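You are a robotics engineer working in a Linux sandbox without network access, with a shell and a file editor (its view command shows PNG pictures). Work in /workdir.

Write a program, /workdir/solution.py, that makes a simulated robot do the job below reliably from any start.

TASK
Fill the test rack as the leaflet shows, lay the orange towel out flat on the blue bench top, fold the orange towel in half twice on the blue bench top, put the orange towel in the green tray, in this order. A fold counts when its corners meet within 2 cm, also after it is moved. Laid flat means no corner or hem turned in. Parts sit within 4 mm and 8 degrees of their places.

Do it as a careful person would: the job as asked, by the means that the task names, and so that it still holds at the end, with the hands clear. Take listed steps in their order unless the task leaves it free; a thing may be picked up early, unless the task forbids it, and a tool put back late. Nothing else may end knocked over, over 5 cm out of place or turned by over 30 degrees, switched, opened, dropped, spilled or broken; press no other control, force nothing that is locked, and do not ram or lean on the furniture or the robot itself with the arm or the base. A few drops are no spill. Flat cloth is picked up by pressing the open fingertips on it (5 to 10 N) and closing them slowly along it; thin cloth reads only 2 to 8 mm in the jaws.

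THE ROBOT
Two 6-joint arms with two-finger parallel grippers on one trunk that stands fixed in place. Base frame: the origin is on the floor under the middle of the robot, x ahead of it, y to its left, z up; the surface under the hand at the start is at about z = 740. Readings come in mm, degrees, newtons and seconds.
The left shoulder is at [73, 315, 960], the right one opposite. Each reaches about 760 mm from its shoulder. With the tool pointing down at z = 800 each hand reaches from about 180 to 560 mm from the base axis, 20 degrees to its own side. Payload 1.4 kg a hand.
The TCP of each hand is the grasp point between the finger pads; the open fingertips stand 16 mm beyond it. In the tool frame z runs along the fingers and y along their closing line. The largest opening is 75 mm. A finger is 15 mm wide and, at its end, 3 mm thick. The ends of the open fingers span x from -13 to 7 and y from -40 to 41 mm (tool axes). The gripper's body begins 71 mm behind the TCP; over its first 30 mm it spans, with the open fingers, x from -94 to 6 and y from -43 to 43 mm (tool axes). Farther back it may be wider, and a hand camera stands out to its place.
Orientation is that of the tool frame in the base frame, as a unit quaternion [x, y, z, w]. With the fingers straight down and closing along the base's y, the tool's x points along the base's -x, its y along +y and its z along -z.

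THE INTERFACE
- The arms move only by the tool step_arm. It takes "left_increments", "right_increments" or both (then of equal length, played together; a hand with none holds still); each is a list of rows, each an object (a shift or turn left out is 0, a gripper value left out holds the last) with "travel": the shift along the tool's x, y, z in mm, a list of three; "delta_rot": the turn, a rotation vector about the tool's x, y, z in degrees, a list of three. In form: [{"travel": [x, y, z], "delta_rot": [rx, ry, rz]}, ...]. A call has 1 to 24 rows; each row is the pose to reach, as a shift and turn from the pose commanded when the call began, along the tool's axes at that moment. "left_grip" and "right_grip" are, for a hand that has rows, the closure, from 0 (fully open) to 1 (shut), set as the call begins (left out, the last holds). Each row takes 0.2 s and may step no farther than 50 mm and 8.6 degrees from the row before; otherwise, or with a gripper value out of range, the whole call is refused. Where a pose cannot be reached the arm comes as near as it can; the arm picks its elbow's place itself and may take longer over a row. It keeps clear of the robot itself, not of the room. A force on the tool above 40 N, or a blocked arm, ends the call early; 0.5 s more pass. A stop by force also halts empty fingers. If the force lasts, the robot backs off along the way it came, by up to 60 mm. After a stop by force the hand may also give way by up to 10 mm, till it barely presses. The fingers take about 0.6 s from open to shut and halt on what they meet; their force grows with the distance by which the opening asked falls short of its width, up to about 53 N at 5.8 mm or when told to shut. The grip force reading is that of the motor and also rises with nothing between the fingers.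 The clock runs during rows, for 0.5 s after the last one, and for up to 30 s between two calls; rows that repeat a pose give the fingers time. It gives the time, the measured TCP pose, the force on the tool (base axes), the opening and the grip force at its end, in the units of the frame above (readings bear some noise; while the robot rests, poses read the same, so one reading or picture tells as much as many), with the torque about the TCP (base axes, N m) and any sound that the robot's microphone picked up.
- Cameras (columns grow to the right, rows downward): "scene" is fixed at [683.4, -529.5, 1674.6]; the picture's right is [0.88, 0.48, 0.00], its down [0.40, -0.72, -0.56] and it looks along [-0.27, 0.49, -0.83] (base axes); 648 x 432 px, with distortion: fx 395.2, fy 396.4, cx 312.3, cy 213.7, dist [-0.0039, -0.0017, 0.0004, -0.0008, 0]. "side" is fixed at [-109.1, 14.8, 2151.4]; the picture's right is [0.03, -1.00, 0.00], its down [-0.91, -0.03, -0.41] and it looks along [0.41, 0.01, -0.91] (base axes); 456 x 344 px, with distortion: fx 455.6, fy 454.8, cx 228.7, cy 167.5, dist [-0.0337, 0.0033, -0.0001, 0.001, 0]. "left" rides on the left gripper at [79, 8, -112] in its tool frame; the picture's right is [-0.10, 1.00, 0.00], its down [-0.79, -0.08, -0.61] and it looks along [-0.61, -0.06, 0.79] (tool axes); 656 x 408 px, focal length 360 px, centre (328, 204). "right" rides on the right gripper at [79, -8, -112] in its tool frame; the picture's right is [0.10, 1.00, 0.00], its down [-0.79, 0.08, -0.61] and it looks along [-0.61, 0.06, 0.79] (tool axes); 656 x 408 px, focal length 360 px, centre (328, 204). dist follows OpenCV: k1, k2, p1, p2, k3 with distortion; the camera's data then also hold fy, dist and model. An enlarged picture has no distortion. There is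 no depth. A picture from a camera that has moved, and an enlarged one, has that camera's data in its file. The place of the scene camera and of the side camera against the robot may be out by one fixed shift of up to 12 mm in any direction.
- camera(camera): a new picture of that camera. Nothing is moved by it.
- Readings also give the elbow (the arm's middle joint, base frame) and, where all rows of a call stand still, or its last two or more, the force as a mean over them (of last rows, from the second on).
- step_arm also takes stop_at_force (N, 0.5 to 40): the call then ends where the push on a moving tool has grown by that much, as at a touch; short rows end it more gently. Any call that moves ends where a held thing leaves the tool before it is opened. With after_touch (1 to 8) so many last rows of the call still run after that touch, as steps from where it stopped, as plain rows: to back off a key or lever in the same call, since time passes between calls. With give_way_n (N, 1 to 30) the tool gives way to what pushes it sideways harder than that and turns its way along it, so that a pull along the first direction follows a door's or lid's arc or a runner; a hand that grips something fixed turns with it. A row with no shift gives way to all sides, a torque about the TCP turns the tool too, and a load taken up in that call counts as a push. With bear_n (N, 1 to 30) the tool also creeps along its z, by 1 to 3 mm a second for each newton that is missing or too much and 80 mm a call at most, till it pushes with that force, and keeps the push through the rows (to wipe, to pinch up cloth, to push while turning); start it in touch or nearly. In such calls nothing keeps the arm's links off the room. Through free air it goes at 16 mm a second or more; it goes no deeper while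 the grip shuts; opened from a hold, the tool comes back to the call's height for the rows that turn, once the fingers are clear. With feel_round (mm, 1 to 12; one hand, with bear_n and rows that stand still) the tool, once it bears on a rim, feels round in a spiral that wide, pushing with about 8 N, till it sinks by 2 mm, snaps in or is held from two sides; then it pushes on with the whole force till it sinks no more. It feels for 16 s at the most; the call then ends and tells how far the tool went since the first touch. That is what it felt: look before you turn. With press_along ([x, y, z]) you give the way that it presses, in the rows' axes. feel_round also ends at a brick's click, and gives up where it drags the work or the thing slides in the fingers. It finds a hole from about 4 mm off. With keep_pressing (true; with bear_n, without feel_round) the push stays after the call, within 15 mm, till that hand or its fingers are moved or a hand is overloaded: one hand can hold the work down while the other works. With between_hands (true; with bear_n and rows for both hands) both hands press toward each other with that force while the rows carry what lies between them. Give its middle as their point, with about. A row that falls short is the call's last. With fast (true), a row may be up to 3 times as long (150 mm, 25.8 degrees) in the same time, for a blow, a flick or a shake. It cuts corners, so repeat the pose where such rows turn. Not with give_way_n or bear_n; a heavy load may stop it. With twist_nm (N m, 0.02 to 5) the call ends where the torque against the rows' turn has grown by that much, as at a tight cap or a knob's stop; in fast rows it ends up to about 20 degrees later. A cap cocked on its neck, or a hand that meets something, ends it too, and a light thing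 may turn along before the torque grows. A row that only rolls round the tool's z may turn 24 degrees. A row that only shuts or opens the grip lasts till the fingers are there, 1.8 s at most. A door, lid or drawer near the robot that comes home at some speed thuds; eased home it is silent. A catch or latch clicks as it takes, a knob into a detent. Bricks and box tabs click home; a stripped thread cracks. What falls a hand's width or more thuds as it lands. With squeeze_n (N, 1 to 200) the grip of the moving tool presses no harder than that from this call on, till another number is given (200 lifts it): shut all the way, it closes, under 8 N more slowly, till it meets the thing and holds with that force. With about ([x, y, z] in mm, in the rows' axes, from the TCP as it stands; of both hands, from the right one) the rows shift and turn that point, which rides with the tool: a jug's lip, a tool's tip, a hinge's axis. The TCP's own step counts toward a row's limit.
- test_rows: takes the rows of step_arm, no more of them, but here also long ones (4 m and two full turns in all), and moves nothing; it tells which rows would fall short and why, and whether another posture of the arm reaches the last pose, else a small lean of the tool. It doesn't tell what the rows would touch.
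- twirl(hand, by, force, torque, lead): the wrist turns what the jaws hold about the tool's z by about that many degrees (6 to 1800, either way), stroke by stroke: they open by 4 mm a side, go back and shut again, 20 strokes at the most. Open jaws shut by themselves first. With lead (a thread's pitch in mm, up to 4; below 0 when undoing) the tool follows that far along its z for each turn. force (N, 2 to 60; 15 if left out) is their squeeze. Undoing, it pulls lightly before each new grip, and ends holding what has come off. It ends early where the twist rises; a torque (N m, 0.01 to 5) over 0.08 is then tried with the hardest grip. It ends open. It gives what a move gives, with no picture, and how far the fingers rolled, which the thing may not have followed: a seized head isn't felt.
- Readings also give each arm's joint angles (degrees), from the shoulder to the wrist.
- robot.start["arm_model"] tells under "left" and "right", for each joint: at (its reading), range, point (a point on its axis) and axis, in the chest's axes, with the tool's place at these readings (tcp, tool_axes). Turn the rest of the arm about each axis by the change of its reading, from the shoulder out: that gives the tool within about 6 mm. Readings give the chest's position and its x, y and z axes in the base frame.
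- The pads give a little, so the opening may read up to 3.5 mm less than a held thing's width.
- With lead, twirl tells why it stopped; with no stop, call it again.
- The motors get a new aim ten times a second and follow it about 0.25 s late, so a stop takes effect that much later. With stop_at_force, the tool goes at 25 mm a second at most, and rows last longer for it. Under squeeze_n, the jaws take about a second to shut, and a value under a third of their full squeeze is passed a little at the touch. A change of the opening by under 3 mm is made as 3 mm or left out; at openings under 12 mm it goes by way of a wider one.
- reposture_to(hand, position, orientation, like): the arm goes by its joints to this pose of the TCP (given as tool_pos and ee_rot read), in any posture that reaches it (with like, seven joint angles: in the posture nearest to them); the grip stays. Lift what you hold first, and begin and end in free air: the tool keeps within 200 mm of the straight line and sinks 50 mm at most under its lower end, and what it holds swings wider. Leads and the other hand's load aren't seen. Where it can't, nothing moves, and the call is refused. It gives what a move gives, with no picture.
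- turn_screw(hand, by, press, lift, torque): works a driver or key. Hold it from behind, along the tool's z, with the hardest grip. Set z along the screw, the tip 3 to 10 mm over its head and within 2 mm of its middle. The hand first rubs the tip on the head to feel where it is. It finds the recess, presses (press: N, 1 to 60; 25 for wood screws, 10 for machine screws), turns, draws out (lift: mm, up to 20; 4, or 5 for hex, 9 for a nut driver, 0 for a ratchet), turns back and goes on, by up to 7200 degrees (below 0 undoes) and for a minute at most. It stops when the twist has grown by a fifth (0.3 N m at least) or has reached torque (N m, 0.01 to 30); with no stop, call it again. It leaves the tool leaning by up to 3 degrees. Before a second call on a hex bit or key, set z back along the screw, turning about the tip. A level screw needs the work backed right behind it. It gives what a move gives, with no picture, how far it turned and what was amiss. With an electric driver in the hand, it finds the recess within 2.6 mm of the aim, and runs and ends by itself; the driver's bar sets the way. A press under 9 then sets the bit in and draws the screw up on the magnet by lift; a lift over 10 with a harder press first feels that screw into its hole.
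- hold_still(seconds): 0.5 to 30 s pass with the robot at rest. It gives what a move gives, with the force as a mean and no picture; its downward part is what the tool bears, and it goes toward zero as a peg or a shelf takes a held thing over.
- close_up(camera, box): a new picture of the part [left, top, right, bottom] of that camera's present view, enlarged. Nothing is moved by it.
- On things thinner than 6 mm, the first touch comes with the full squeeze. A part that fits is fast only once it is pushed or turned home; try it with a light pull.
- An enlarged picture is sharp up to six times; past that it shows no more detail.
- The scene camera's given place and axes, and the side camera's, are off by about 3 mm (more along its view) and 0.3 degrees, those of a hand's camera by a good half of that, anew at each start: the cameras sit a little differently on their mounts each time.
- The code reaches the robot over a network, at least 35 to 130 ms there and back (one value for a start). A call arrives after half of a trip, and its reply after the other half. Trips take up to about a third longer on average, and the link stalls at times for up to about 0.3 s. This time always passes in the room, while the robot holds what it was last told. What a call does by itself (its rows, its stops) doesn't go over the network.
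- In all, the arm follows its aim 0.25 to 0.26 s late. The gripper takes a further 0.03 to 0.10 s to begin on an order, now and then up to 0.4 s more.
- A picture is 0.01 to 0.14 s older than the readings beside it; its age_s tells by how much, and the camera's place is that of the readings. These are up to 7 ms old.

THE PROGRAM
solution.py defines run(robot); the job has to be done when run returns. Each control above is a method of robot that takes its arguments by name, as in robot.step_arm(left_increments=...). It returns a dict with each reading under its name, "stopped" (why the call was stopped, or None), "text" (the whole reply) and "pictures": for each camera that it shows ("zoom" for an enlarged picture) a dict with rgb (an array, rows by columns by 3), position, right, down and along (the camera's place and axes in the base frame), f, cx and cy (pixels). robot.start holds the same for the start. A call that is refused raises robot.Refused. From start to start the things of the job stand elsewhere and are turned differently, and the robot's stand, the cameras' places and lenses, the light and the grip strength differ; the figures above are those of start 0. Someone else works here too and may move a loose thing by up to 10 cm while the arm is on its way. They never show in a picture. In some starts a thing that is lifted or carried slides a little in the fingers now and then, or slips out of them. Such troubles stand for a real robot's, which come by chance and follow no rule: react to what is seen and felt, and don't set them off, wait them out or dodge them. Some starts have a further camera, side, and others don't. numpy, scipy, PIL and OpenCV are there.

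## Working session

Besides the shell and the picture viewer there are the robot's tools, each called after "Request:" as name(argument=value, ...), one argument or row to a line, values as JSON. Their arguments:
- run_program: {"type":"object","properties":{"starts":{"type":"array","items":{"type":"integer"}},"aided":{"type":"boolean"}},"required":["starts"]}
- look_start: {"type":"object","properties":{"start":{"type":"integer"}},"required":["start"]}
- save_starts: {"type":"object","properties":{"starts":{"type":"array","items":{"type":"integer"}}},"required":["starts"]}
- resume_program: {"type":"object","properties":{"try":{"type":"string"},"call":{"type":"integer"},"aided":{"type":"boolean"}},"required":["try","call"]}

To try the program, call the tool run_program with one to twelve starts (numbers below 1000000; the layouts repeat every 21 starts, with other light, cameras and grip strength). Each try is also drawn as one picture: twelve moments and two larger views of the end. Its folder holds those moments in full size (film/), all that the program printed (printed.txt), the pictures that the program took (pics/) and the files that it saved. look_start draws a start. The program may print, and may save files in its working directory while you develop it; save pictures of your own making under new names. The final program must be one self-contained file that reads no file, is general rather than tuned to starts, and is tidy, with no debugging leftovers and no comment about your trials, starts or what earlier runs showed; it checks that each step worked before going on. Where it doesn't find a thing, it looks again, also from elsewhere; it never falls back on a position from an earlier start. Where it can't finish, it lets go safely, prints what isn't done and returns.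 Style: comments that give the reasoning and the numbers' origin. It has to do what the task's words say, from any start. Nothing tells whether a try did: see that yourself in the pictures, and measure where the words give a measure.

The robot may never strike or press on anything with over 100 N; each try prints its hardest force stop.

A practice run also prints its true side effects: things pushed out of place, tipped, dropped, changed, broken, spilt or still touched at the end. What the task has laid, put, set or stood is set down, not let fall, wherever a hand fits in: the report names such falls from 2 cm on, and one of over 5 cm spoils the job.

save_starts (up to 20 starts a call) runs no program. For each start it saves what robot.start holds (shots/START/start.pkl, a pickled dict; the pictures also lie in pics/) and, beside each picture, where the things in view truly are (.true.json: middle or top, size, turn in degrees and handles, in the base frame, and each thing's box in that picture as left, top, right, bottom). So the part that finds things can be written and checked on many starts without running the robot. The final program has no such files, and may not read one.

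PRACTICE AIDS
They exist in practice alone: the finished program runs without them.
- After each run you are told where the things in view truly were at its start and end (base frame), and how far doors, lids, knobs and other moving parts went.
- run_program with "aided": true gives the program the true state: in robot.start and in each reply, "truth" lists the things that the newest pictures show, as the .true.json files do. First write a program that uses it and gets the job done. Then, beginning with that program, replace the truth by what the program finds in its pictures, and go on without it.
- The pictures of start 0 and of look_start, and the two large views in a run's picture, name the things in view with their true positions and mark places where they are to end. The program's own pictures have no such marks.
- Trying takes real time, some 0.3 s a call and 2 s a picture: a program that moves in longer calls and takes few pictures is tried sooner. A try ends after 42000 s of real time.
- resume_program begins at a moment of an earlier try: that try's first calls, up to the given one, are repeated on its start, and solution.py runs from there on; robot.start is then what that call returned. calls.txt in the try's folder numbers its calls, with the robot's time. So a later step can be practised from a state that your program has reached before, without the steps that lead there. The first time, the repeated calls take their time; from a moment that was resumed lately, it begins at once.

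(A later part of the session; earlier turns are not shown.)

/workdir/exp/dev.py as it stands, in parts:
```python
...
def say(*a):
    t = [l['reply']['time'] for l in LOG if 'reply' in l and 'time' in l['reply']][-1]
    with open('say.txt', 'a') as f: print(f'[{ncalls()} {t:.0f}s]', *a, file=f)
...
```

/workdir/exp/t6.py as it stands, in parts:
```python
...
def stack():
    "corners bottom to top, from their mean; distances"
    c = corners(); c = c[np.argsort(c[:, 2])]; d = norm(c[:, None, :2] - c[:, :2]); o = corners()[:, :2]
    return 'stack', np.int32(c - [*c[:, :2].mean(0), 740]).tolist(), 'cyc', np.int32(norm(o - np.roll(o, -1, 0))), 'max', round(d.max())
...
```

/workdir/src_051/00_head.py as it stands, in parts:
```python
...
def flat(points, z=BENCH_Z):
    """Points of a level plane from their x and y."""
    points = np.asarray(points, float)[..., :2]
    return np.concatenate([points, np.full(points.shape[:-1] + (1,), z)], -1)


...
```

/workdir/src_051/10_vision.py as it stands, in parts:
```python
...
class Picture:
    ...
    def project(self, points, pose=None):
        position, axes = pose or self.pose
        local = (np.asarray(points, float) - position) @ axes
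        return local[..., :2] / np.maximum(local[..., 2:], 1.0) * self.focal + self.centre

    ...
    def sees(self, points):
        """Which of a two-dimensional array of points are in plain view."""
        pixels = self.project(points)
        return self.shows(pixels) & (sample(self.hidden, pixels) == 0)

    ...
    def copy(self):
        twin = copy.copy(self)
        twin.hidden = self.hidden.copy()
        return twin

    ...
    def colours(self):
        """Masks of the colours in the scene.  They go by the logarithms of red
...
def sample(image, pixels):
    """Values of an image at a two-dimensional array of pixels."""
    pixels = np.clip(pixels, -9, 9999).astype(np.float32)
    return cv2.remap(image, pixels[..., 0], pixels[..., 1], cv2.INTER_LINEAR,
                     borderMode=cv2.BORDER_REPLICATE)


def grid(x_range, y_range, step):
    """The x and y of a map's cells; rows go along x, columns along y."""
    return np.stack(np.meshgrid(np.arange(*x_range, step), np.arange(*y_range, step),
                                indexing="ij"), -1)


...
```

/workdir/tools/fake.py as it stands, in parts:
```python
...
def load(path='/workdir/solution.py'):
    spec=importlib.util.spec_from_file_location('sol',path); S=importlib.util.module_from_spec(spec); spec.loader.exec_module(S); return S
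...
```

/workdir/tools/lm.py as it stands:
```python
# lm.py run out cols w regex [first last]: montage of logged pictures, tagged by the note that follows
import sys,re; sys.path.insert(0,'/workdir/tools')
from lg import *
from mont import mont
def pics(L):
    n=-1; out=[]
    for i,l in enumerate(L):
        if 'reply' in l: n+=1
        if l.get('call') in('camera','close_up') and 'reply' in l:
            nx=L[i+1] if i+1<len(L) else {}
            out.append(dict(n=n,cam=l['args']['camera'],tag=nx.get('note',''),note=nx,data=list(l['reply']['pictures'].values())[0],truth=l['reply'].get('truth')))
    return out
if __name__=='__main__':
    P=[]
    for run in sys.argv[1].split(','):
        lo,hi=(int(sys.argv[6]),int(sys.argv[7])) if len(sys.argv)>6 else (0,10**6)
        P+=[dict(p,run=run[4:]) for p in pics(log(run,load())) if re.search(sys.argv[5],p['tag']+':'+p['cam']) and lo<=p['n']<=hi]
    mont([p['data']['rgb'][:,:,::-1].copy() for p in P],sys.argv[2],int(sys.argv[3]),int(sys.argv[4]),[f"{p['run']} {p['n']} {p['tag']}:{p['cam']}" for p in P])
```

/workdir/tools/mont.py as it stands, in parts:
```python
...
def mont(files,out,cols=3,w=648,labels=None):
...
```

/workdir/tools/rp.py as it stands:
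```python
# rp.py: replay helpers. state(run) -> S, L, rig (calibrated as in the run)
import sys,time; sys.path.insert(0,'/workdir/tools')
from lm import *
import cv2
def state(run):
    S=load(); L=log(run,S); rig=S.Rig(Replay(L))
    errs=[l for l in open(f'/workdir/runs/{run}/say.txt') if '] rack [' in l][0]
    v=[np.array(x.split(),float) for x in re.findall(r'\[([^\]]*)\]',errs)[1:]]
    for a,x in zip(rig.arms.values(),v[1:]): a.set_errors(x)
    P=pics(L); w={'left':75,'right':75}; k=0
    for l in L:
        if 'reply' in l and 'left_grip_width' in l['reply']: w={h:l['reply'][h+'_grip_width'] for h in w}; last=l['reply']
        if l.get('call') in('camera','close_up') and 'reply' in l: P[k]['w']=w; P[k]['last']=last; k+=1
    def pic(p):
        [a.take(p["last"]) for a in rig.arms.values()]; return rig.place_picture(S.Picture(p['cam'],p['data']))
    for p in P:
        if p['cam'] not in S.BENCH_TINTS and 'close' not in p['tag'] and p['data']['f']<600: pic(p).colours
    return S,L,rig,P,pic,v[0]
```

```bash
cd /workdir && grep -n "TROUBLE" runs/052_start184/say.txt | head -5 | cut -c1-200; n=$(grep -n "left the tool" runs/052_start184/say.txt | head -1 | cut -d: -f1); sed -n "$((n-14)),$((n+8))p" runs/052_start184/say.txt | cut -c1-240; grep -h "left the tool" runs/052_start*/say.txt | wc -l
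```

```text
163:[406 814s] TROUBLE the hem that lies open ends at neither hand
236:[552 1112s] TROUBLE a move ended early: stopped in row 3 (left hand): the held thing left the tool; the commanded pose is now the measured one
237:[574 1150s] TROUBLE the towel is not to be seen
238:[593 1180s] TROUBLE the towel is not to be seen
239:[612 1209s] TROUBLE the towel is not to be seen
[538 1077s] snap flat [[277, 265, 744], [275, -132, 743], [552, -135, 743], [555, 263, 743]] 1.0 w [75.0, 0.0] wall 1485
[538 1077s] RECT flat [416.  66.] 0 [285. 405.] area 0.996 open 1.0 true [397 277 398 278]
[538 1077s] sides 0.996 [16.9 -1.2 24.5  2.9]
[538 1077s]   hem [552. 266.] [ 542. -134.] -5 20 7
[538 1077s] REFINE [1. 0. 0.]
[541 1084s]   press [('left', 12.3, 16, array([ 3.6, -0.2,  8.7]))]
[542 1088s]   closed [('left', 2.4, 59.4)]
[543 1090s] pinch left corner 3 5 inset 34 open 56 in -139 yaw 41 lean 8 w 2.4 True
[546 1098s]   press [('right', 17.4, 19, array([-0.6, -0.7,  8.7]))]
[547 1101s]   closed [('right', 4.5, 59.0)]
[548 1103s] pinch right corner 2 3 inset 34 open 56 in 139 yaw -41 lean 16 w 4.2 True
[549 1107s]   tighten 280 285
[550 1108s]   tighten 304 309
[551 1110s]   tighten 328 324
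[552 1112s] TROUBLE a move ended early: stopped in row 3 (left hand): the held thing left the tool; the commanded pose is now the measured one
[574 1150s] TROUBLE the towel is not to be seen
[593 1180s] TROUBLE the towel is not to be seen
[612 1209s] TROUBLE the towel is not to be seen
[631 1239s] TROUBLE the towel is not to be seen
[650 1269s] TROUBLE the towel is not to be seen
[669 1298s] TROUBLE the towel is not to be seen
[688 1328s] TROUBLE the towel is not to be seen
[707 1358s] TROUBLE the towel is not to be seen
7
```

```bash
cd /workdir && cat src/20_motion.py
```

```text
# ------------------------------------------------------------------ motion

MAX_OPENING = 75.0
ROW_TRAVEL, ROW_TURN = 48.0, 8.3    # just inside the limits of a row
# Friction keeps each joint behind its command by about this much (command
# minus reading); the figures are brought up to date after each free move.
FRICTION_LAG = np.array([0.4, 1.1, 0.7, 0.55, 0.6, 0.7])
# The expected size of an arm's errors: an offset for each joint (the brief's
# 2 to 6 degrees lie in the wrist), the shift and the turn of its camera on the
# mount, and the shift of the TCP in a middle posture ("some millimetres").
ARM_ERRORS = np.array([0.5, 0.7, 0.7, 3, 2.5, 3] + [1.5, 1.2, 2.5] + [0.2] * 3 + [4] * 3)
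MIDDLE_POSTURE = np.array([0, 20, 100, 60, 0, 0.0])


def line(start, end, step=40.0):
    """Poses along a straight line, at most `step` apart."""
    count = int(max(norm(end[0] - start[0]) / step,
                    norm(turn_of(end[1] @ start[1].T)) / (step / 6), 1) + 0.999)
    return [blend(start, end, (k + 1) / count) for k in range(count)]


def swing(hand, start, end):
    """Poses between two others by way of the joints, which keeps them within
    reach; the height changes evenly."""
    first, last = joints_for(hand, start), joints_for(hand, end)
    count = int(max(norm(end[0] - start[0]) / 40, abs(last - first).max() / 7, 1) + 0.999)
    poses = []
    for part in np.arange(1, count + 1) / count:
        point, axes = forward(hand, first + part * (last - first))
        poses.append((at_height(point, start[0][2] + part * (end[0][2] - start[0][2])), axes))
    return poses


def eased(path):
    """The path with its last step slowed.  A sudden stop throws the soft
    joints on by a few millimetres, and friction holds them there."""
    return path[:-1] + [blend(path[-2], path[-1], part) for part in (0.5, 0.8, 0.95, 1, 1)]


class Arm:
    """What an arm was told, what it reads, and how far its readings are out.

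    `aim` is the pose last commanded, in the robot's own terms.  `goal` and
    `pose` are where the hand should be and is, in the room.
    """

    def __init__(self, hand, start):
        self.hand = hand
        self.set_errors(np.zeros(len(ARM_ERRORS)))
        self.lag = np.array([-FRICTION_LAG, 0 * FRICTION_LAG, FRICTION_LAG])
        self.way = np.zeros(6, int)     # how each joint last turned: -1, 0 or 1
        self.held = None                # an item, with its pose in the tool frame
        self.astray = False             # whether the robot has changed the aim by itself
        self.take(start)
        self.target = self.read
        self.aim = forward(hand, self.read)
        self.view = Picture(hand, start["pictures"][hand])      # stands for any whole picture
        self.mount = compose(inverse(self.aim), self.view.read_pose)
        hide_hand(self.view, self)

    def take(self, reply):
        axes = Rotation.from_quat(reply[f"{self.hand}_ee_rot"]).as_matrix()
        self.read = joints_for(self.hand, (np.array(reply[f"{self.hand}_tool_pos"]), axes))
        self.width = reply[f"{self.hand}_grip_width"]
        self.force = np.array(reply[f"{self.hand}_ft_force"])

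    def set_errors(self, errors):
        self.errors = errors
        self.shift = (errors[12:] + forward(self.hand, MIDDLE_POSTURE)[0]
                      - forward(self.hand, MIDDLE_POSTURE + errors[:6])[0])

    def true_pose(self, read):
        return shifted(forward(self.hand, read + self.errors[:6]), self.shift)

    def reading_for(self, pose):
        return joints_for(self.hand, shifted(pose, -self.shift)) - self.errors[:6]

    def reading_at(self, picture):
        return joints_for(self.hand, compose(picture.read_pose, inverse(self.mount)))

    @property
    def true_mount(self):
        return nudged(self.mount, self.errors[6:12])

    @property
    def pose(self):
        return self.true_pose(self.read)

    @property
    def goal(self):
        return self.true_pose(self.target)

    def reaches(self, pose, margin=0.0):
        return within_range(self.reading_for(pose), margin)

    def lead(self, target):
        """The aim that brings the joints to `target`: each is led by its lag."""
        moving = abs(target - self.target) > 0.03
        self.way = np.where(moving, np.sign(target - self.target), self.way).astype(int)
        self.target = target
        return forward(self.hand, target + self.lag[self.way + 1, range(6)])

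    def rebase(self):
        """Count the next move from where the joints are, not where they should be."""
        self.target, self.way = self.read, 0 * self.way

    def learn_lag(self, before):
        """A joint that has just turned freely shows its lag in that direction."""
        lag = joints_for(self.hand, self.aim) - self.read
        for joint in np.nonzero((self.read - before) * self.way > 0.25)[0]:
            if abs(lag[joint]) < 2 * FRICTION_LAG[joint] + 0.3:
                known = self.lag[self.way[joint] + 1]
                known[joint] += 0.35 * (lag[joint] - known[joint])


class Rig:
    """The robot's controls in terms of true poses."""

    def __init__(self, robot):
        self.robot = robot
        self.arms = {hand: Arm(hand, robot.start) for hand in SIDE}
        self.fixed = {name: Picture(name, data) for name, data in robot.start["pictures"].items()
                      if name not in SIDE}
        self.fixed_errors = {name: np.zeros(6) for name in self.fixed}
        self.reply = robot.start

    def order(self, control, **arguments):
        try:
            self.reply = control(**arguments)
        except self.robot.Refused as refusal:
            raise Trouble(f"a move was refused: {refusal}") from refusal
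        for arm in self.arms.values():
            arm.take(self.reply)

    def jump(self, hand, pose):
        """Go to a pose by the joints.  This also makes the aim known again
        after a call that has changed it by itself."""
        arm = self.arms[hand]
        arm.rebase()
        aim = arm.lead(arm.reading_for(pose))
        q, side = joints_for(hand, aim).tolist(), SIDE[hand]
        self.order(self.robot.reposture_to, hand=hand, position=aim[0].tolist(),
                   orientation=Rotation.from_matrix(aim[1]).as_quat().tolist(),
                   like=[-side * q[0], q[1], 0, q[2], q[3], 90 + side * q[4], side * q[5]])
        arm.aim, arm.astray = aim, False

    def play(self, paths, free=True, **options):
        """Take the hands along their lists of poses, all in the same time.
        `free` says that they touch nothing on the way."""
        count = max(len(path) for path in paths.values())
        arms = [self.arms[hand] for hand in paths]
        rows = [[arm.aim for arm in arms]]
        for k in range(count):
            aims = [arm.lead(arm.reading_for(path[min(k, len(path) - 1)]))
                    for arm, path in zip(arms, paths.values())]
            pairs = list(zip(rows[-1], aims))
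            parts = int(max(max(norm(b[0] - a[0]) / ROW_TRAVEL,
                                norm(turn_of(b[1] @ a[1].T)) / ROW_TURN) for a, b in pairs)) + 1
            rows += [[blend(a, b, (n + 1) / parts) for a, b in pairs] for n in range(parts)]
        before = [arm.read for arm in arms]
        for first in range(1, len(rows), 24):
            self.send(arms, rows[first:first + 24], options)
        if free:
            for arm, read in zip(arms, before):
                arm.learn_lag(read)

    def send(self, arms, rows, options):
        increments = {}
        for arm, aims in zip(arms, zip(*rows)):
            steps = [compose(inverse(arm.aim), aim) for aim in aims]
            increments[f"{arm.hand}_increments"] = [
                {"travel": shift.tolist(), "delta_rot": turn_of(axes).tolist()} for shift, axes in steps]
            arm.aim = aims[-1]
        self.order(self.robot.step_arm, **increments, **options)
        if self.reply["stopped"] or "out of reach" in self.reply["text"]:
            for arm in arms:
                arm.astray = True
            # A row that falls only a little short does no harm.
            if self.reply["stopped"] or any(abs(joints_for(arm.hand, arm.aim) - arm.read).max() > 8 for arm in arms):
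                for arm in arms:
                    arm.target, arm.aim = arm.read, forward(arm.hand, arm.read)
                raise Trouble(f"a move ended early: {self.reply['stopped'] or 'out of reach'}")

    def move(self, hand, *poses, step=40.0, **options):
        """Go through the poses along straight lines."""
        path = [self.arms[hand].goal]
        for pose in poses:
            path += line(path[-1], pose, step)
        self.play({hand: eased(path)[1:]}, **options)

    def grip(self, hands, opening, rows=1, **options):
        grips = {f"{hand}_grip": 1 - opening / MAX_OPENING for hand in hands}
        self.play({hand: [self.arms[hand].goal] * rows for hand in hands}, False, **grips, **options)

    def place_picture(self, picture):
        if picture.camera in SIDE:
            arm = self.arms[picture.camera]
            picture.pose = compose(arm.true_pose(arm.reading_at(picture)), arm.true_mount)
            if not picture.hidden.any():
                hide_hand(picture, arm)
        else:
            picture.pose = nudged(picture.read_pose, self.fixed_errors[picture.camera])
        return picture

    def look(self, camera, points=None):
        """A new picture with its camera's true pose, enlarged to the given
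        points if they fill only a part of it."""
        if points is not None:
            if camera in SIDE:
                arm = self.arms[camera]
                whole, arm.view.pose = arm.view, compose(arm.pose, arm.true_mount)
            else:
                whole = self.place_picture(self.fixed[camera])
            pixels = whole.project(points)
            size = np.maximum(np.ptp(pixels, axis=0), whole.size / 6)
            size = whole.size * min((size / whole.size).max(), 1)
            corner = np.clip((pixels.min(0) + pixels.max(0) - size) / 2, 0, whole.size - size)
            if size[0] < 0.9 * whole.size[0]:
                reply = self.robot.close_up(camera=camera, box=[int(v) for v in (*corner, *(corner + size))])
                return self.place_picture(Picture(camera, reply["pictures"]["zoom"]))
        return self.place_picture(Picture(camera, self.robot.camera(camera=camera)["pictures"][camera]))


# --------------------------------------------------------------- clearance

# The robot's own parts, as far as test_rows keeps the hands off them.
CHEST = np.array([[-75, -445, 815], [160, 445, 860]])   # the plate that carries the arms
SHOULDER_RADIUS, SHOULDER_TOP = 70.0, 1040.0


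def finger_points(opening, side):
    """Points all over a finger, in the tool frame.  It is a wedge that grows
    from the tip, as given in the brief, to the gripper's body."""
    return np.array([(x, side * (opening / 2 + thick * (3 + 26 * part)), 16 - 87 * part)
                     for part in np.linspace(0, 1, 9)
                     for x in np.linspace(-13 - 81 * part, 7, 3 + int(8 * part))
                     for thick in (0, 1)])


@functools.cache
def hand_points(opening):
    """Points all over a hand: the fingers, the body, the camera on its stalk."""
    body = [(x, y, z) for x in (-94, -60, -25, 6) for y in (-43, 0, 43) for z in (-71, -120, -170)]
    camera = [(x, y, z) for x in (35, 62, 96) for y in (-24, 24) for z in (-95, -130)]
    return np.concatenate([finger_points(opening, -1), finger_points(opening, 1), body, camera])


def hide_hand(picture, arm):
    """Mark where a hand's camera sees its own fingers and their rail."""
    rail = [(x, y, z) for x in (-94, 10) for y in (-62, 62) for z in (-58, -110)]
    for points in (finger_points(arm.width, -1), finger_points(arm.width, 1), rail):
        picture.hide(points, 0.9, arm.true_mount)


def box_distance(points, box):
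    return norm(np.maximum(np.maximum(box[0] - points, points - box[1]), 0))


def column_distance(points, radius, top, square=False):
    """Distance to an upright column whose axis passes through the origin."""
    beside = np.maximum(abs(points[:, :2]) - radius, 0) if square else points[:, :2]
    beside = np.maximum(norm(beside) - (0 if square else radius), 0)
    return np.hypot(beside, np.maximum(points[:, 2] - top, 0))


def body_distance(hand, points):
    return np.minimum(box_distance(points, CHEST), column_distance(
        points - flat(shoulder(hand), 0), SHOULDER_RADIUS, SHOULDER_TOP))


def arm_balls(hand, pose):
    """Middles and radii of balls that cover an arm and its hand."""
    joints = np.array(chain(hand, joints_for(hand, pose))[0])
    links = np.concatenate([np.linspace(a, b, count) for a, b, count in zip(joints, joints[1:], (4, 6, 3))])
    hand = np.array([(0, 0, 0, 20), (-20, 0, -40, 42), (-25, 0, -95, 55), (-62, 0, -95, 55), (79, 0, -112, 28)])
    return np.concatenate([links, placed(pose, hand[:, :3])]), np.append(np.full(len(links), 48), hand[:, 3])


def arms_apart(poses):
    """The gap between the arms when the hands have these poses."""
    (left, left_radii), (right, right_radii) = (arm_balls(hand, poses[hand]) for hand in SIDE)
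    return (norm(left[:, None] - right) - left_radii[:, None] - right_radii).min()
```

```bash
cd /workdir/tools && cat > z1.py <<'E'
import pickle,sys,numpy as np
L=pickle.load(open(f'/workdir/runs/{sys.argv[1]}/log.pkl','rb')); n=-1
lo,hi=map(int,sys.argv[2:4])
for l in L:
    if 'reply' in l:
        n+=1
        if lo<=n<=hi:
            r=l['reply']; t=[t for t in r.get('truth') or [] if t['name']=='orange towel']
            print(n,l['call'],{k:(len(v) if 'incr' in k else v) for k,v in l['args'].items() if k not in('position','orientation','like')},*( [np.int32(r['left_tool_pos']),r['left_grip_width'],np.int32(r['right_tool_pos']),r['right_grip_width'],r.get('stopped')] if 'left_tool_pos' in r else []),np.int32(t[0]['own_corners']).tolist() if t else '')
    elif 'refused' in l and lo<=n<=hi: print('REF',l['refused'][:200])
E
python3 z1.py 052_start184 548 562 | cut -c1-330; python3 - <<'E'
import pickle
L=pickle.load(open('/workdir/runs/052_start184/log.pkl','rb'))
print([t for t in L[0]['reply']['truth'] if 'bench' in t['name']])
E
```

```text
548 step_arm {'right_increments': 7} [525 236 772] 2.4 [526 -85 773] 4.2 None [[300, 265, 745], [308, -130, 743], [555, -107, 779], [556, 262, 761]]
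549 step_arm {'left_increments': 17, 'right_increments': 17} [ 206  221 1036] 2.4 [ 204  -69 1038] 4.2 None [[289, 225, 793], [163, -114, 811], [235, -95, 1034], [233, 250, 1027]]
550 step_arm {'left_increments': 5, 'right_increments': 5} [ 206  233 1036] 2.4 [ 203  -81 1037] 4.2 None [[286, 227, 793], [163, -126, 811], [232, -106, 1034], [234, 261, 1025]]
551 step_arm {'left_increments': 5, 'right_increments': 5} [ 203  240 1037] 2.1 [ 203  -89 1039] 4.2 None [[270, 233, 790], [163, -132, 813], [232, -114, 1035], [234, 265, 1023]]
552 step_arm {'left_increments': 5, 'right_increments': 5} [ 208  252 1033] 0.0 [ 199 -104 1038] 4.2 stopped in row 3 (left hand): the held thing left the tool; the commanded pose is now the measured one [[163, -59, 602], [189, -147, 811], [228, -129, 1034], [208, -90, 752]]
553 reposture_to {'hand': 'left'} [ 212  252 1040] 0.0 [ 199 -104 1038] 4.2 None [[147, -48, 603], [164, -138, 810], [228, -129, 1034], [196, -115, 681]]
554 reposture_to {'hand': 'right'} [ 210  252 1040] 0.0 [ 200 -103 1044] 4.2 None [[150, -52, 608], [163, -139, 816], [229, -128, 1040], [203, -110, 688]]
555 step_arm {'right_increments': 18} [ 210  252 1040] 0.0 [331 -93 787] 4.2 None [[211, -138, 511], [304, -155, 745], [361, -119, 784], [224, -152, 605]]
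556 step_arm {'left_increments': 2, 'left_grip': 0.0, 'squeeze_n': 200} [ 210  252 1040] 75.0 [331 -93 787] 4.2 None [[211, -138, 511], [304, -155, 745], [361, -120, 784], [223, -152, 605]]
557 step_arm {'left_increments': 5} [ 204  253 1042] 75.0 [331 -93 787] 4.2 None [[211, -138, 511], [304, -155, 745], [361, -120, 784], [223, -152, 605]]
558 step_arm {'right_increments': 2, 'right_grip': 0.0, 'squeeze_n': 200} [ 204  253 1042] 75.0 [329 -95 784] 74.7 None [[263, -190, 3], [248, -102, 46], [171, 9, 179], [286, -4, 7]]
559 step_arm {'right_increments': 8} [ 204  253 1042] 75.0 [331 -94 871] 74.7 None [[263, -192, 3], [247, -104, 46], [141, 66, 112], [285, -3, 7]]
560 step_arm {'left_increments': 12} [232 559 998] 75.0 [331 -94 871] 74.7 None [[263, -192, 3], [247, -104, 46], [141, 66, 112], [285, -3, 7]]
561 step_arm {'right_increments': 17} [232 559 998] 75.0 [ 227 -565  998] 74.7 None [[263, -192, 3], [247, -104, 46], [141, 66, 112], [285, -3, 7]]
562 camera {'camera': 'scene'} [[263, -192, 3], [247, -104, 46], [141, 66, 112], [285, -3, 7]]
[{'name': 'blue bench top', 'top': [565.0, 40.0, 740.0], 'size': [1280.0, 700.0], 'yaw': -90.0}]
```

```bash
cd /workdir/tools && cat m6.py | head -30; python3 m6.py 052 175,176,179 2>&1 | cut -c1-230 | head -24
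```

```text
# brush strokes: read heights and forces
from rp import *
from m5 import cycles,I
import itertools
for run,Cs in itertools.groupby(list(cycles(sys.argv[1].split(','))),key=lambda C:C['run']):
    if len(sys.argv)>2 and run[-3:] not in sys.argv[2]: continue
    S=load(); L=log(run,S); calls=[l for l in L if 'reply' in l]
    say=open(f'/workdir/runs/{run}/say.txt').read()
    rig=S.Rig(Replay(L)); errs=[l for l in say.splitlines() if '] rack [' in l][0]
    v=[np.array(x.split(),float) for x in re.findall(r'\[([^\]]*)\]',errs)[1:]]
    for a,x in zip(rig.arms.values(),v[2:] if len(v)>3 else v[1:]): a.set_errors(x)
    arm=rig.arms['left']
    for C in Cs:
        n=C['nhook']; out=[]
        for k in range(n-9,n+5):
            c=calls[k]
            if c['call']=='step_arm':
                arm.take(c['reply']); out.append(f"{k-n}:{S.fingertips_of(arm.pose)[2]-740:.0f}/{c['reply']['left_ft_force'][2]:.0f}")
        print(C['id'],'lean',round(np.degrees(np.arccos(-arm.pose[1][2,2]))),'drag',I((C['fold2']-C['hook'])[0,:2]),'hookz',I(C['hook'][2:,2]-740),*out)
175:267 lean 9 drag [25, 119] hookz [33, 41] -9:7/8 -8:15/-3 -7:138/1 -6:138/-0 -4:42/3 -3:29/-1 -2:28/-4 -1:68/-4 1:74/-1 2:68/-4 3:74/-0 4:70/-4
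175:479 lean 3 drag [20, 102] hookz [42, 26] -9:6/8 -8:16/-3 -7:140/1 -6:140/0 -4:42/2 -3:31/-2 -2:31/-1 -1:69/-4 1:72/-1 2:69/-4 3:73/0 4:70/-5
175:683 lean 3 drag [53, 109] hookz [49, 26] -9:6/9 -8:20/-2 -7:140/1 -6:140/-0 -4:43/4 -3:31/-0 -2:30/-2 -1:71/-5 1:77/0 2:70/-4 3:77/0 4:72/-4
175:900 lean 5 drag [32, 102] hookz [38, 27] -9:6/8 -8:18/-3 -7:140/1 -6:141/-1 -4:44/3 -3:34/-1 -2:31/-1 -1:72/-3 1:79/-1 2:72/-4 3:78/0 4:73/-4
175:1124 lean 6 drag [17, 34] hookz [46, 30] -9:6/9 -8:21/-3 -7:142/1 -6:142/-0 -4:43/3 -3:34/-1 -2:33/-3 -1:78/-3 1:81/-1 2:79/-4 3:79/0 4:81/-4
175:1263 lean 10 drag [59, 72] hookz [64, 28] -9:6/10 -8:20/-3 -7:143/2 -6:142/0 -4:43/4 -3:34/-2 -2:32/-2 -1:78/-4 1:80/0 2:79/-4 3:79/-0 4:79/-4
176:424 lean 8 drag [45, 93] hookz [50, 29] -9:7/8 -8:19/-3 -7:142/1 -6:140/-1 -4:42/2 -3:33/-2 -2:33/1 -1:78/-4 1:80/-0 2:77/-4 3:79/0 4:79/-3
176:962 lean 12 drag [1, 2] hookz [10, 17] -9:6/10 -8:22/-3 -7:143/2 -6:146/-1 -4:45/2 -3:35/-1 -2:34/-1 -1:76/-4 1:81/-1 2:77/-4 3:80/0 4:79/-4
176:1133 lean 14 drag [41, 54] hookz [63, 28] -9:7/9 -8:18/-4 -7:143/0 -6:144/-1 -4:43/3 -3:34/-2 -2:34/-1 -1:77/-4 1:78/0 2:78/-5 3:79/1 4:78/-4
176:1270 lean 9 drag [20, 39] hookz [45, 30] -9:7/10 -8:18/-3 -7:143/1 -6:142/0 -4:44/2 -3:33/-2 -2:32/-0 -1:77/-3 1:78/0 2:77/-3 3:79/0 4:78/-4
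179:260 lean 4 drag [0, 7] hookz [48, 26] -9:6/8 -8:19/-3 -7:143/1 -6:143/-0 -4:45/3 -3:33/-2 -2:33/0 -1:76/-4 1:79/-1 2:79/-3 3:78/0 4:78/-4
179:434 lean 4 drag [0, 2] hookz [41, 27] -9:4/11 -8:17/-3 -7:144/1 -6:144/1 -4:43/3 -3:33/-2 -2:33/-0 -1:79/-4 1:80/0 2:78/-3 3:80/0 4:80/-4
179:603 lean 0 drag [0, 0] hookz [52, 28] -9:5/6 -8:19/-3 -7:142/1 -6:142/0 -4:46/2 -3:33/-2 -2:33/1 -1:77/-3 1:80/0 2:78/-3 3:79/0 4:78/-4
179:740 lean 0 drag [-1, 0] hookz [40, 26] -9:6/8 -8:22/-3 -7:145/0 -6:143/0 -4:44/3 -3:35/-1 -2:34/-0 -1:79/-4 1:81/1 2:80/-3 3:81/0 4:80/-4
179:908 lean 4 drag [0, 0] hookz [10, 18] -9:4/10 -8:19/-3 -7:142/1 -6:142/-0 -4:43/3 -3:34/-1 -2:33/-1 -1:79/-4 1:80/1 2:78/-4 3:79/1 4:81/-4
179:1098 lean 4 drag [0, 0] hookz [49, 26] -9:6/7 -8:20/-2 -7:142/1 -6:143/-1 -4:45/4 -3:35/-2 -2:34/0 -1:78/-4 1:79/1 2:78/-4 3:80/0 4:79/-4
```

```bash
cd /workdir && diff src_047/85_fold.py src/85_fold.py | grep '^<' | grep -v DEV | cut -c1-170; cat > tools/m7.py <<'E'
# flatness test vs truth
import re,glob,sys,numpy as np,collections
C=collections.Counter()
for d in sorted(sum((glob.glob(f'/workdir/runs/{r}_start*') for r in sys.argv[1:]),[])):
    L=open(d+'/say.txt').read().splitlines()
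    for i,l in enumerate(L):
        m=re.search(r'RECT flat \[.*?\] (\S+) \[(.*?)\] area (\S+) open (\S+) true \[(.*)\]',l)
        if not m: continue
        t=np.sort(np.array(m[5].split(),int)); good=float(m[4])>=.99 and t[0]>=268 and t[2]>=385
        nxt=[x for x in L[i+1:i+8] if re.search('CHECKPOINT|SMOOTH|REFINE|OPEN',x)]
        acc=bool(nxt) and 'CHECKPOINT' in nxt[0]; C[good,acc]+=1
        s=[x.split('sides')[1] for x in L[i+1:i+3] if 'sides' in x]
        if good!=acc: print(d[-3:],l.split()[0],'good' if good else 'BAD','acc' if acc else nxt[0].split()[2] if nxt else '',m[2],m[3],m[4],t,s[:1])
print(C)
E
python3 tools/m7.py 052 | cut -c1-150
```

```text
< CORNERS_MEET = 22       # the brief's 2 cm, and the 2 mm by which a picture may be out
<         # Pinched askew, the layers come to lie 5 mm apart along the strip.  The second
<         # fold, where the outer layer has the longer way, shifts them the other way.
<     ends = flat(outline.corners()[[0, 3]], BENCH_Z + 2 * LAYER)
<     facing = rot_z(heading(ends[0] - ends[1]) - 90)
<     for corner, side in zip(ends, (1, -1)):
<         view = look_at_spot(bench, "left", *steady_poses(bench, "left", (corner + 10 * (across - side * along), facing)), 3)
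<         check_unmoved(view.tip(corner[:2])[0] - corner[:2])
<         corner[:2] = view.tip(corner[:2])[0]
<     lying, turning = ends
<     def over(short, height, inset=73):
<     for inset in (73, 33):
< INTO_TRAY = (295, 34, 0), (215, 38, 0), (150, 80, 0), (80, 80, 0), (0, 56, 0), (-82, 36, 0), (-72, 28, 46)
<     return ((abs(seen - sides) < slack).all() and abs(heading(box[1][:, 0])) < 25
<             and outline.share * TOWEL.prod() > 0.84 * seen.prod())
<     if gap >= CORNERS_MEET and not in_time(bench, 500):
<     return has_shape(outline, [153, 405], 11)
<     inside = abs(placed(inverse(bench.tray[0]), flat(outline.border))[:, :2]) < TRAY_HALF
176 [399 BAD acc 286.9 400.  1.008 0.98 [272 272 387 398] [' 1.008 [4.9 2.7 6.7 9.3]']
177 [494 BAD acc 289. 401. 0.988 0.98 [269 275 384 395] [' 0.988 [ 8.5 -1.6  1.7 10. ]']
178 [197 good SMOOTH 287.6 400.4 1.008 1.0 [272 273 391 397] [' 1.008 [12.5  8.9 14.9  3.3]']
178 [223 good SMOOTH 281.6 406.5 1.025 1.0 [278 278 397 398] [' 1.025 [ 2.1  1.6 18.  -4.8]']
178 [249 good REFINE 283. 405. 1.028 1.0 [277 278 397 398] [' 1.028 [ 3.3  3.9 14.5 -5.7]']
178 [305 good SMOOTH 283.1 407.  1.02 1.0 [279 279 398 398] [' 1.02 [ 1.5 -1.1 14.  -4.1]']
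178 [331 good REFINE 281.3 408.  1.025 1.0 [278 278 397 399] [' 1.025 [-0.2  3.3 13.3 -5.5]']
178 [395 good SMOOTH 282.2 407.1 1.016 1.0 [278 278 396 398] [' 1.016 [-2.  -0.4 15.5 -0.5]']
178 [626 good SMOOTH 286.4 403.5 1.009 1.0 [274 274 389 396] [' 1.009 [ 7.8 13.4 16.3  4.2]']
178 [654 good REFINE 281.6 405.2 1.018 1.0 [278 278 397 398] [' 1.018 [ 3.   1.7 13.5 -1.1]']
178 [711 good SMOOTH 281.6 409.2 1.012 1.0 [278 278 397 398] [' 1.012 [ 7.5 -0.8 16.5 -2.5]']
178 [740 good REFINE 282.3 408.5 1.017 1.0 [278 278 398 399] [' 1.017 [ 8.9 -0.8 13.5 -2. ]']
178 [801 good SMOOTH 283.1 405.1 1.015 1.0 [277 279 398 398] [' 1.015 [ 4.5  1.7 14.9 -2. ]']
178 [827 good OPEN 283.  407.5 1.03 1.0 [277 280 397 398] [' 1.03 [ 2.6 -0.5 16.  -1.1]']
178 [919 good SMOOTH 282.4 403.5 1.017 1.0 [277 278 397 398] [' 1.017 [ 0.8  3.2 13.4  1.1]']
178 [945 good REFINE 282.1 406.1 1.028 1.0 [277 278 397 398] [' 1.028 [ 3.2  0.1 16.4 -6. ]']
178 [1000 good SMOOTH 283.3 405.9 1.023 1.0 [279 279 398 399] [' 1.023 [ 2.  -1.2 16.  -4.9]']
178 [1027 good REFINE 283.5 407.  1.015 1.0 [277 279 397 399] [' 1.015 [ 6.9 -0.7 13.5 -4.1]']
178 [1089 good SMOOTH 281.7 406.3 1.024 1.0 [278 279 397 398] [' 1.024 [ 5.1 -0.8 16.  -4. ]']
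178 [1115 good OPEN 281.6 406.7 1.025 1.0 [277 279 397 399] [' 1.025 [-0.1  3.2 13.5 -2.8]']
178 [1205 good SMOOTH 285.5 408.1 1.017 1.0 [276 278 396 397] [' 1.017 [ 2.4  4.3 17.8 -1.8]']
179 [234 BAD acc 288.3 399.3 0.989 0.98 [270 271 386 396] [' 0.989 [ 5.8 15.2 10.   1. ]']
180 [232 good SMOOTH 282.3 396.9 0.991 0.99 [272 274 387 393] [' 0.991 [ 5.8  8.2 11.3  9. ]']
182 [654 BAD acc 285.7 402.1 0.997 0.98 [267 273 387 398] [' 0.997 [6.4 1.2 9.3 9.4]']
182 [879 BAD acc 289.6 401.7 1.005 0.99 [274 274 384 398] [' 1.005 [ 4.1  1.9  4.1 15. ]']
182 [977 BAD acc 286.3 402.5 0.995 0.98 [272 273 380 398] [' 0.995 [ 5.8 -0.5  7.3 15.1]']
182 [1132 BAD acc 285.2 406.  1.038 1.0 [261 278 378 397] [' 1.038 [-4.2 20.7  0.5 -1.1]']
183 [964 BAD acc 286.4 401.1 0.994 0.97 [269 271 387 398] [' 0.994 [10.  -2.5  9.3  9.5]']
183 [1268 BAD acc 287.6 401.3 0.995 0.98 [271 273 382 398] [' 0.995 [ 8.9 -1.2  8.  14.7]']
184 [265 good SMOOTH 287. 403. 0.98 1.0 [277 277 394 397] [' 0.98 [13.4 -1.  24.  -0.7]']
184 [290 good REFINE 289. 405. 0.998 1.0 [277 279 397 398] [' 0.998 [14.  -2.6 19.5 -0. ]']
184 [346 good SMOOTH 285. 405. 0.988 1.0 [276 279 396 398] [' 0.988 [14.9 -2.1 21.5  0.9]']
184 [372 good OPEN 287.8 403.3 0.993 1.0 [276 279 397 398] [' 0.993 [16.  -3.1 22.5 -2. ]']
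184 [512 good SMOOTH 283. 407. 1.001 1.0 [278 278 397 398] [' 1.001 [18.  -0.8 20.9 -0. ]']
184 [538 good REFINE 285. 405. 0.996 1.0 [277 278 397 398] [' 0.996 [16.9 -1.2 24.5  2.9]']
185 [814 BAD acc 289.4 403.1 1.007 0.99 [268 275 384 397] [' 1.007 [ 7.7 -1.4  3.3 12.5]']
Counter({(False, False): 153, (np.True_, True): 48, (np.True_, False): 26, (False, True): 10})
```

```bash
cd /workdir/tools && cat rp.py | cut -c1-200
```

```text
# rp.py: replay helpers. state(run) -> S, L, rig (calibrated as in the run)
import sys,time; sys.path.insert(0,'/workdir/tools')
from lm import *
import cv2
def state(run):
    S=load(); L=log(run,S); rig=S.Rig(Replay(L))
    errs=[l for l in open(f'/workdir/runs/{run}/say.txt') if '] rack [' in l][0]
    v=[np.array(x.split(),float) for x in re.findall(r'\[([^\]]*)\]',errs)[1:]]
    for a,x in zip(rig.arms.values(),v[1:]): a.set_errors(x)
    P=pics(L); w={'left':75,'right':75}; k=0
    for l in L:
        if 'reply' in l and 'left_grip_width' in l['reply']: w={h:l['reply'][h+'_grip_width'] for h in w}; last=l['reply']
        if l.get('call') in('camera','close_up') and 'reply' in l: P[k]['w']=w; P[k]['last']=last; k+=1
    def pic(p):
        [a.take(p["last"]) for a in rig.arms.values()]; return rig.place_picture(S.Picture(p['cam'],p['data']))
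    for p in P:
        if p['cam'] not in S.BENCH_TINTS and 'close' not in p['tag'] and p['data']['f']<600: pic(p).colours
    return S,L,rig,P,pic,v[0]
```

```bash
cd /workdir/tools && cat > z2.py <<'E'
# z2.py run:n ... the pictures of one look_over on the plan, with the true corners
from rp import *
ims=[];lab=[]
for a in sys.argv[1:]:
    run,n=a.split(':'); n=int(n); S,L,rig,P,pic,_=state(run)
    Q=[p for p in P if n-14<=p['n']<n and p['tag']=='outline']
    for p in Q[-4:]:
        q=pic(p); t=[t for t in p['truth'] or [] if t['name']=='orange towel']
        if not t: continue
        c=np.array(t[0]['own_corners']); m=c.mean(0)
        G=S.flat(S.grid((m[0]-190,m[0]+190),(m[1]-250,m[1]+250),1),742.5); px=q.project(G)
        im=np.uint8(np.clip(np.stack([S.sample(np.float32(q.rgb[...,k]),px) for k in (2,1,0)],-1),0,255)).copy()
        o=q.sees(G)&(S.sample(q.colours['orange'],px)>.5); b=q.sees(G)&(S.sample(q.colours['bench']+q.colours['green'],px)>.5)
        im[o^S.ndimage.binary_erosion(o)]=(0,255,255); im[b^S.ndimage.binary_erosion(b)]=(0,0,0)
        cv2.polylines(im,[np.int32(c[:,1::-1]-[m[1]-250,m[0]-190])],True,(255,0,255),1)
        ims.append(im); lab.append(f"{run[-3:]} {p['n']} {p['cam']}")
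mont(ims,'v/p.png',4,450,lab)
E
python3 z2.py 052_start178:249 052_start184:290 2>&1 | tail -3; ls v/p.png ../v/p.png
```

```text
../v/p.pngls: cannot access 'v/p.png': No such file or directory
```

View /workdir/v/p.png

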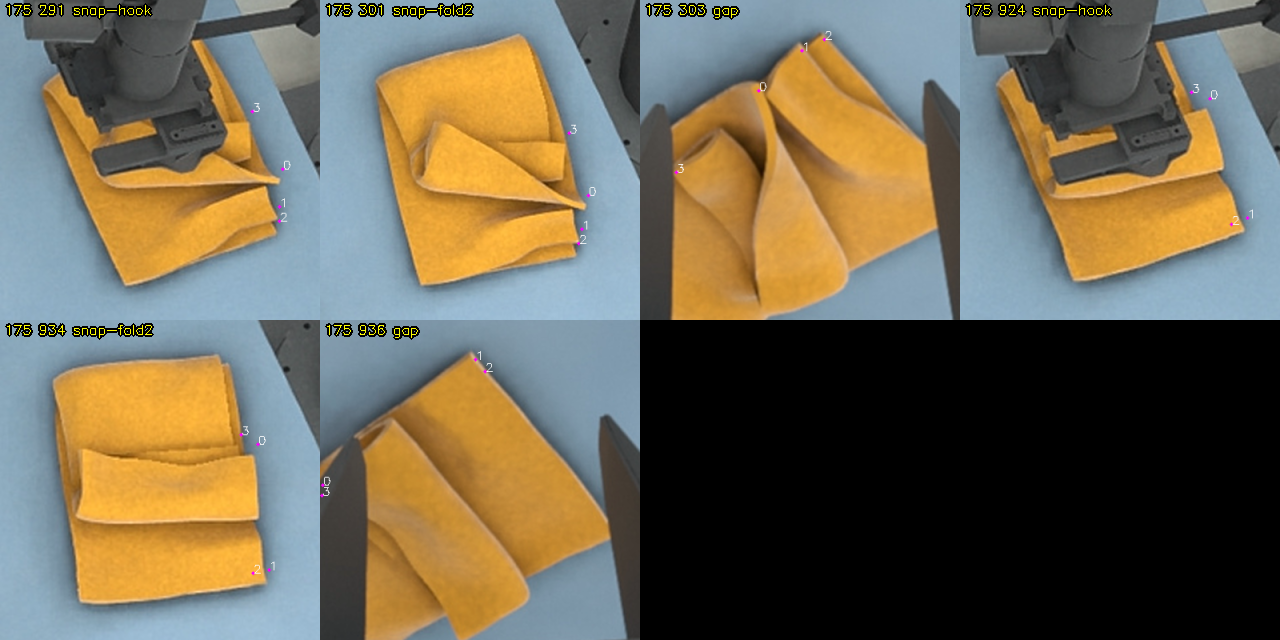

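```bash
cd /workdir && python3 tools/z2.py 052_start178:249 052_start184:290 2>&1 | tail -3; ls -la v/p.png; grep -n "def mont" -A8 tools/*.py | head -24 | cut -c1-180
```

```text
-rw-r--r-- 1 agent agent 1381202 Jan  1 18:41 v/p.png
tools/mont.py:2:def mont(files,out,cols=3,w=648,labels=None):
tools/mont.py-3-    ims=[]
tools/mont.py-4-    for i,f in enumerate(files):
tools/mont.py-5-        im=cv2.imread(f) if isinstance(f,str) else f
tools/mont.py-6-        if im is None: im=np.zeros((100,150,3),np.uint8)
tools/mont.py-7-        h=int(im.shape[0]*w/im.shape[1]); im=cv2.resize(im,(w,h),interpolation=cv2.INTER_AREA if w<im.shape[1] else cv2.INTER_CUBIC)
tools/mont.py-8-        lab=labels[i] if labels else ('/'.join(f.split('/')[-3:]) if isinstance(f,str) else str(i))
tools/mont.py-9-        cv2.putText(im,lab,(4,14),0,0.45,(0,0,0),3);cv2.putText(im,lab,(4,14),0,0.45,(0,255,255),1)
tools/mont.py-10-        ims.append(im)
--
tools/ua.py:7:def mont(ims,cols,w,labs,out='/workdir/v/p.png'):
tools/ua.py-8-    o=[]
tools/ua.py-9-    for im,l in zip(ims,labs):
tools/ua.py-10-        im=cv2.resize(im,(w,int(w*ims[0].shape[0]/ims[0].shape[1])),interpolation=cv2.INTER_AREA); cv2.putText(im,l,(4,16),0,0.55,(255,255,255),2); o.append(im)
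tools/ua.py-11-    o+=[0*o[0]]*(-len(o)%cols); cv2.imwrite(out,np.vstack([np.hstack(o[i:i+cols]) for i in range(0,len(o),cols)]))
```

View /workdir/v/p.png

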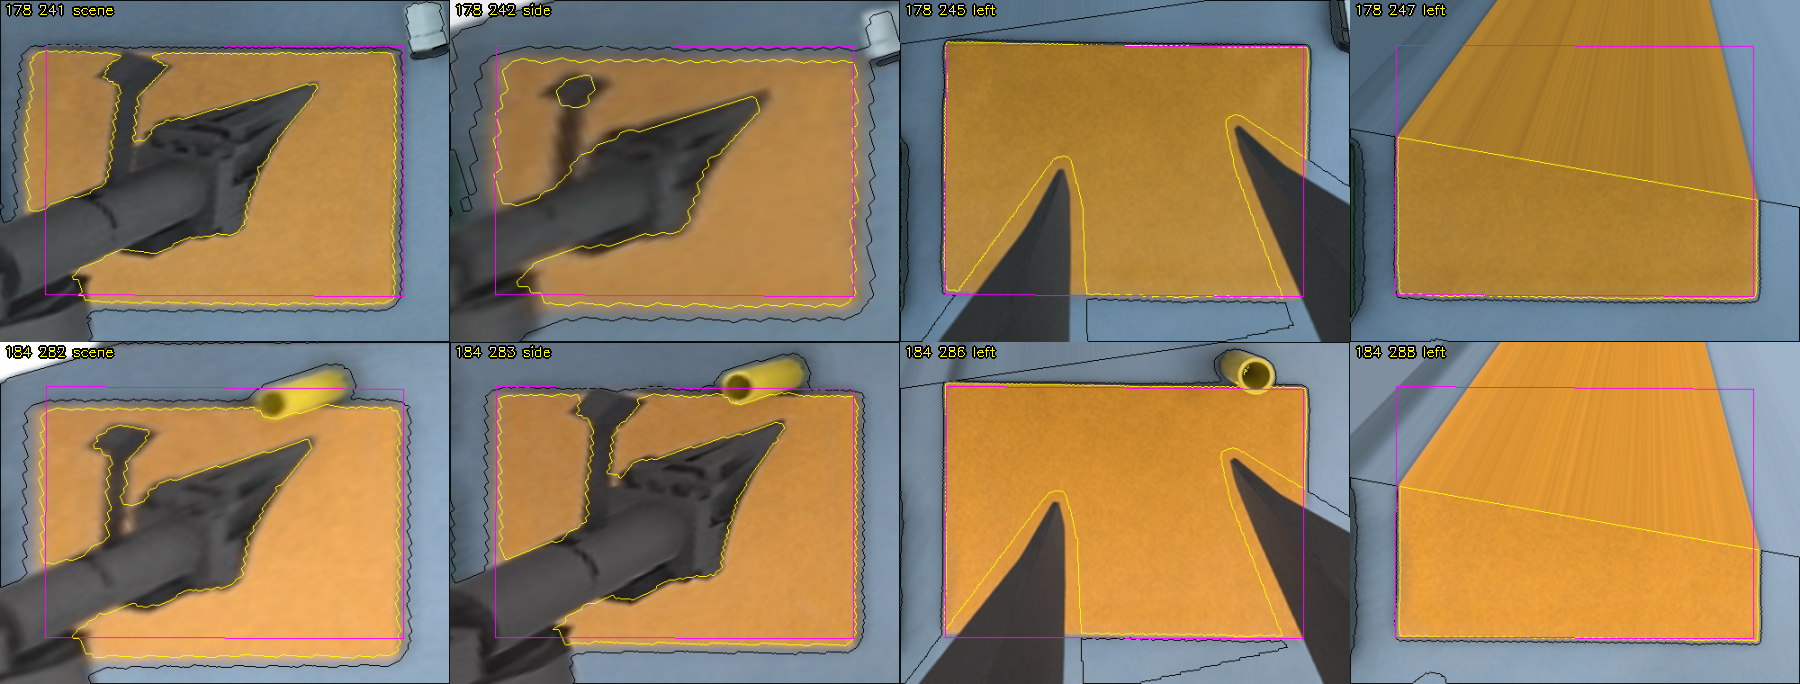

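```bash
cd /workdir && cat src/30_calibrate.py && grep -n "fixed_errors" src/*.py && cat tools/lm.py | head -30 | cut -c1-200
```

```text
# ------------------------------------------------------------- calibration
# The rack is flat, finely marked and of known height, so each picture of it
# tells where the camera was.  A few such pictures give the errors of both arms
# and of the fixed cameras, all against the same rack.

FINGERTIPS = np.array([[6.6, -39, 13.2], [6.6, 39, 13.2]])  # as the camera sees them, open
FIXED_ERRORS = np.array([8.0] * 3 + [0.3] * 3)              # from the brief
JOINT_PLAY = np.array([0.1, 0.1, 0.15, 0.2, 0.2, 0.2])      # what the offsets leave unexplained


class Sighting:
    """Points of the rack and the pixels at which a picture shows them."""

    def __init__(self, picture, rack, good):
        self.picture = picture
        self.points = RACK_POINTS[good][::good.sum() // 12]
        self.pixels = picture.project(placed(rack, self.points))


def sight_rack(picture, rack):
    """A sighting of the rack near the given pose, or None.  The camera's aim
    is less sure than its place, so the camera is turned towards the match."""
    for reach, yaws, step in ((170, (-6, 0, 6), 4), (55, (-6, -3, 0, 3, 6), 2.5)):
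        ranges = rack[0][:2, None] + [-reach, reach]
        score, found = match_rack(picture, *ranges, heading(rack[1][:, 0]) + np.array(yaws), step)
        rays = unit([found[0] - picture.pose[0], rack[0] - picture.pose[0]])
        picture.pose = picture.pose[0], turn(np.degrees(np.cross(*rays))) @ picture.pose[1]
    fit, good = fit_rack(picture, (rack[0], found[1]), (7, 4, 2, 1.2))
    return Sighting(picture, fit, good) if score > 0.5 and good.mean() > 0.6 else None


def calibrate(rig, rack, sightings, fingertips):
    """Set the errors of arms and cameras that explain the sightings and the
    fingertips' pixels best; returns the rack's pose."""
    spreads = ([[20, 20, 5]] + [ARM_ERRORS] * 2 + [FIXED_ERRORS] * len(rig.fixed)
               + [JOINT_PLAY] * len(sightings))
    cuts = np.cumsum([len(spread) for spread in spreads])
    readings = [rig.arms[s.picture.camera].reading_at(s.picture) if s.picture.camera in SIDE else None
                for s in sightings]

    def apply(x):
        (dx, dy, yaw), *parts = np.split(x, cuts[:-1])
        for arm in rig.arms.values():
            arm.set_errors(parts.pop(0))
        for name in rig.fixed:
            rig.fixed_errors[name] = parts.pop(0)
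        return nudged(rack, np.array([dx, dy, 0, 0, 0, yaw])), parts

    def errors(x):
        moved, plays = apply(x)
        misses = []
        for sighting, reading, play in zip(sightings, readings, plays):
            picture = sighting.picture
            if reading is None:
                pose = nudged(picture.read_pose, rig.fixed_errors[picture.camera])
            else:
                arm = rig.arms[picture.camera]
                pose = compose(arm.true_pose(reading + play), arm.true_mount)
            misses.append(picture.project(placed(moved, sighting.points), pose) - sighting.pixels)
        for picture, pixels in fingertips:
            misses.append(picture.project(FINGERTIPS, rig.arms[picture.camera].true_mount) - pixels)
        return np.concatenate([np.concatenate(misses).ravel() / 0.5, x / np.concatenate(spreads)])

    return apply(least_squares(errors, np.zeros(cuts[-1]), method="lm", ftol=1e-3).x)[0]


src/20_motion.py:124:        self.fixed_errors = {name: np.zeros(6) for name in self.fixed}
src/20_motion.py:202:            picture.pose = nudged(picture.read_pose, self.fixed_errors[picture.camera])
src/30_calibrate.py:46:            rig.fixed_errors[name] = parts.pop(0)
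src/30_calibrate.py:55:                pose = nudged(picture.read_pose, rig.fixed_errors[picture.camera])
# lm.py run out cols w regex [first last]: montage of logged pictures, tagged by the note that follows
import sys,re; sys.path.insert(0,'/workdir/tools')
from lg import *
from mont import mont
def pics(L):
    n=-1; out=[]
    for i,l in enumerate(L):
        if 'reply' in l: n+=1
        if l.get('call') in('camera','close_up') and 'reply' in l:
            nx=L[i+1] if i+1<len(L) else {}
            out.append(dict(n=n,cam=l['args']['camera'],tag=nx.get('note',''),note=nx,data=list(l['reply']['pictures'].values())[0],truth=l['reply'].get('truth')))
    return out
if __name__=='__main__':
    P=[]
    for run in sys.argv[1].split(','):
        lo,hi=(int(sys.argv[6]),int(sys.argv[7])) if len(sys.argv)>6 else (0,10**6)
        P+=[dict(p,run=run[4:]) for p in pics(log(run,load())) if re.search(sys.argv[5],p['tag']+':'+p['cam']) and lo<=p['n']<=hi]
    mont([p['data']['rgb'][:,:,::-1].copy() for p in P],sys.argv[2],int(sys.argv[3]),int(sys.argv[4]),[f"{p['run']} {p['n']} {p['tag']}:{p['cam']}" for p in P])
```

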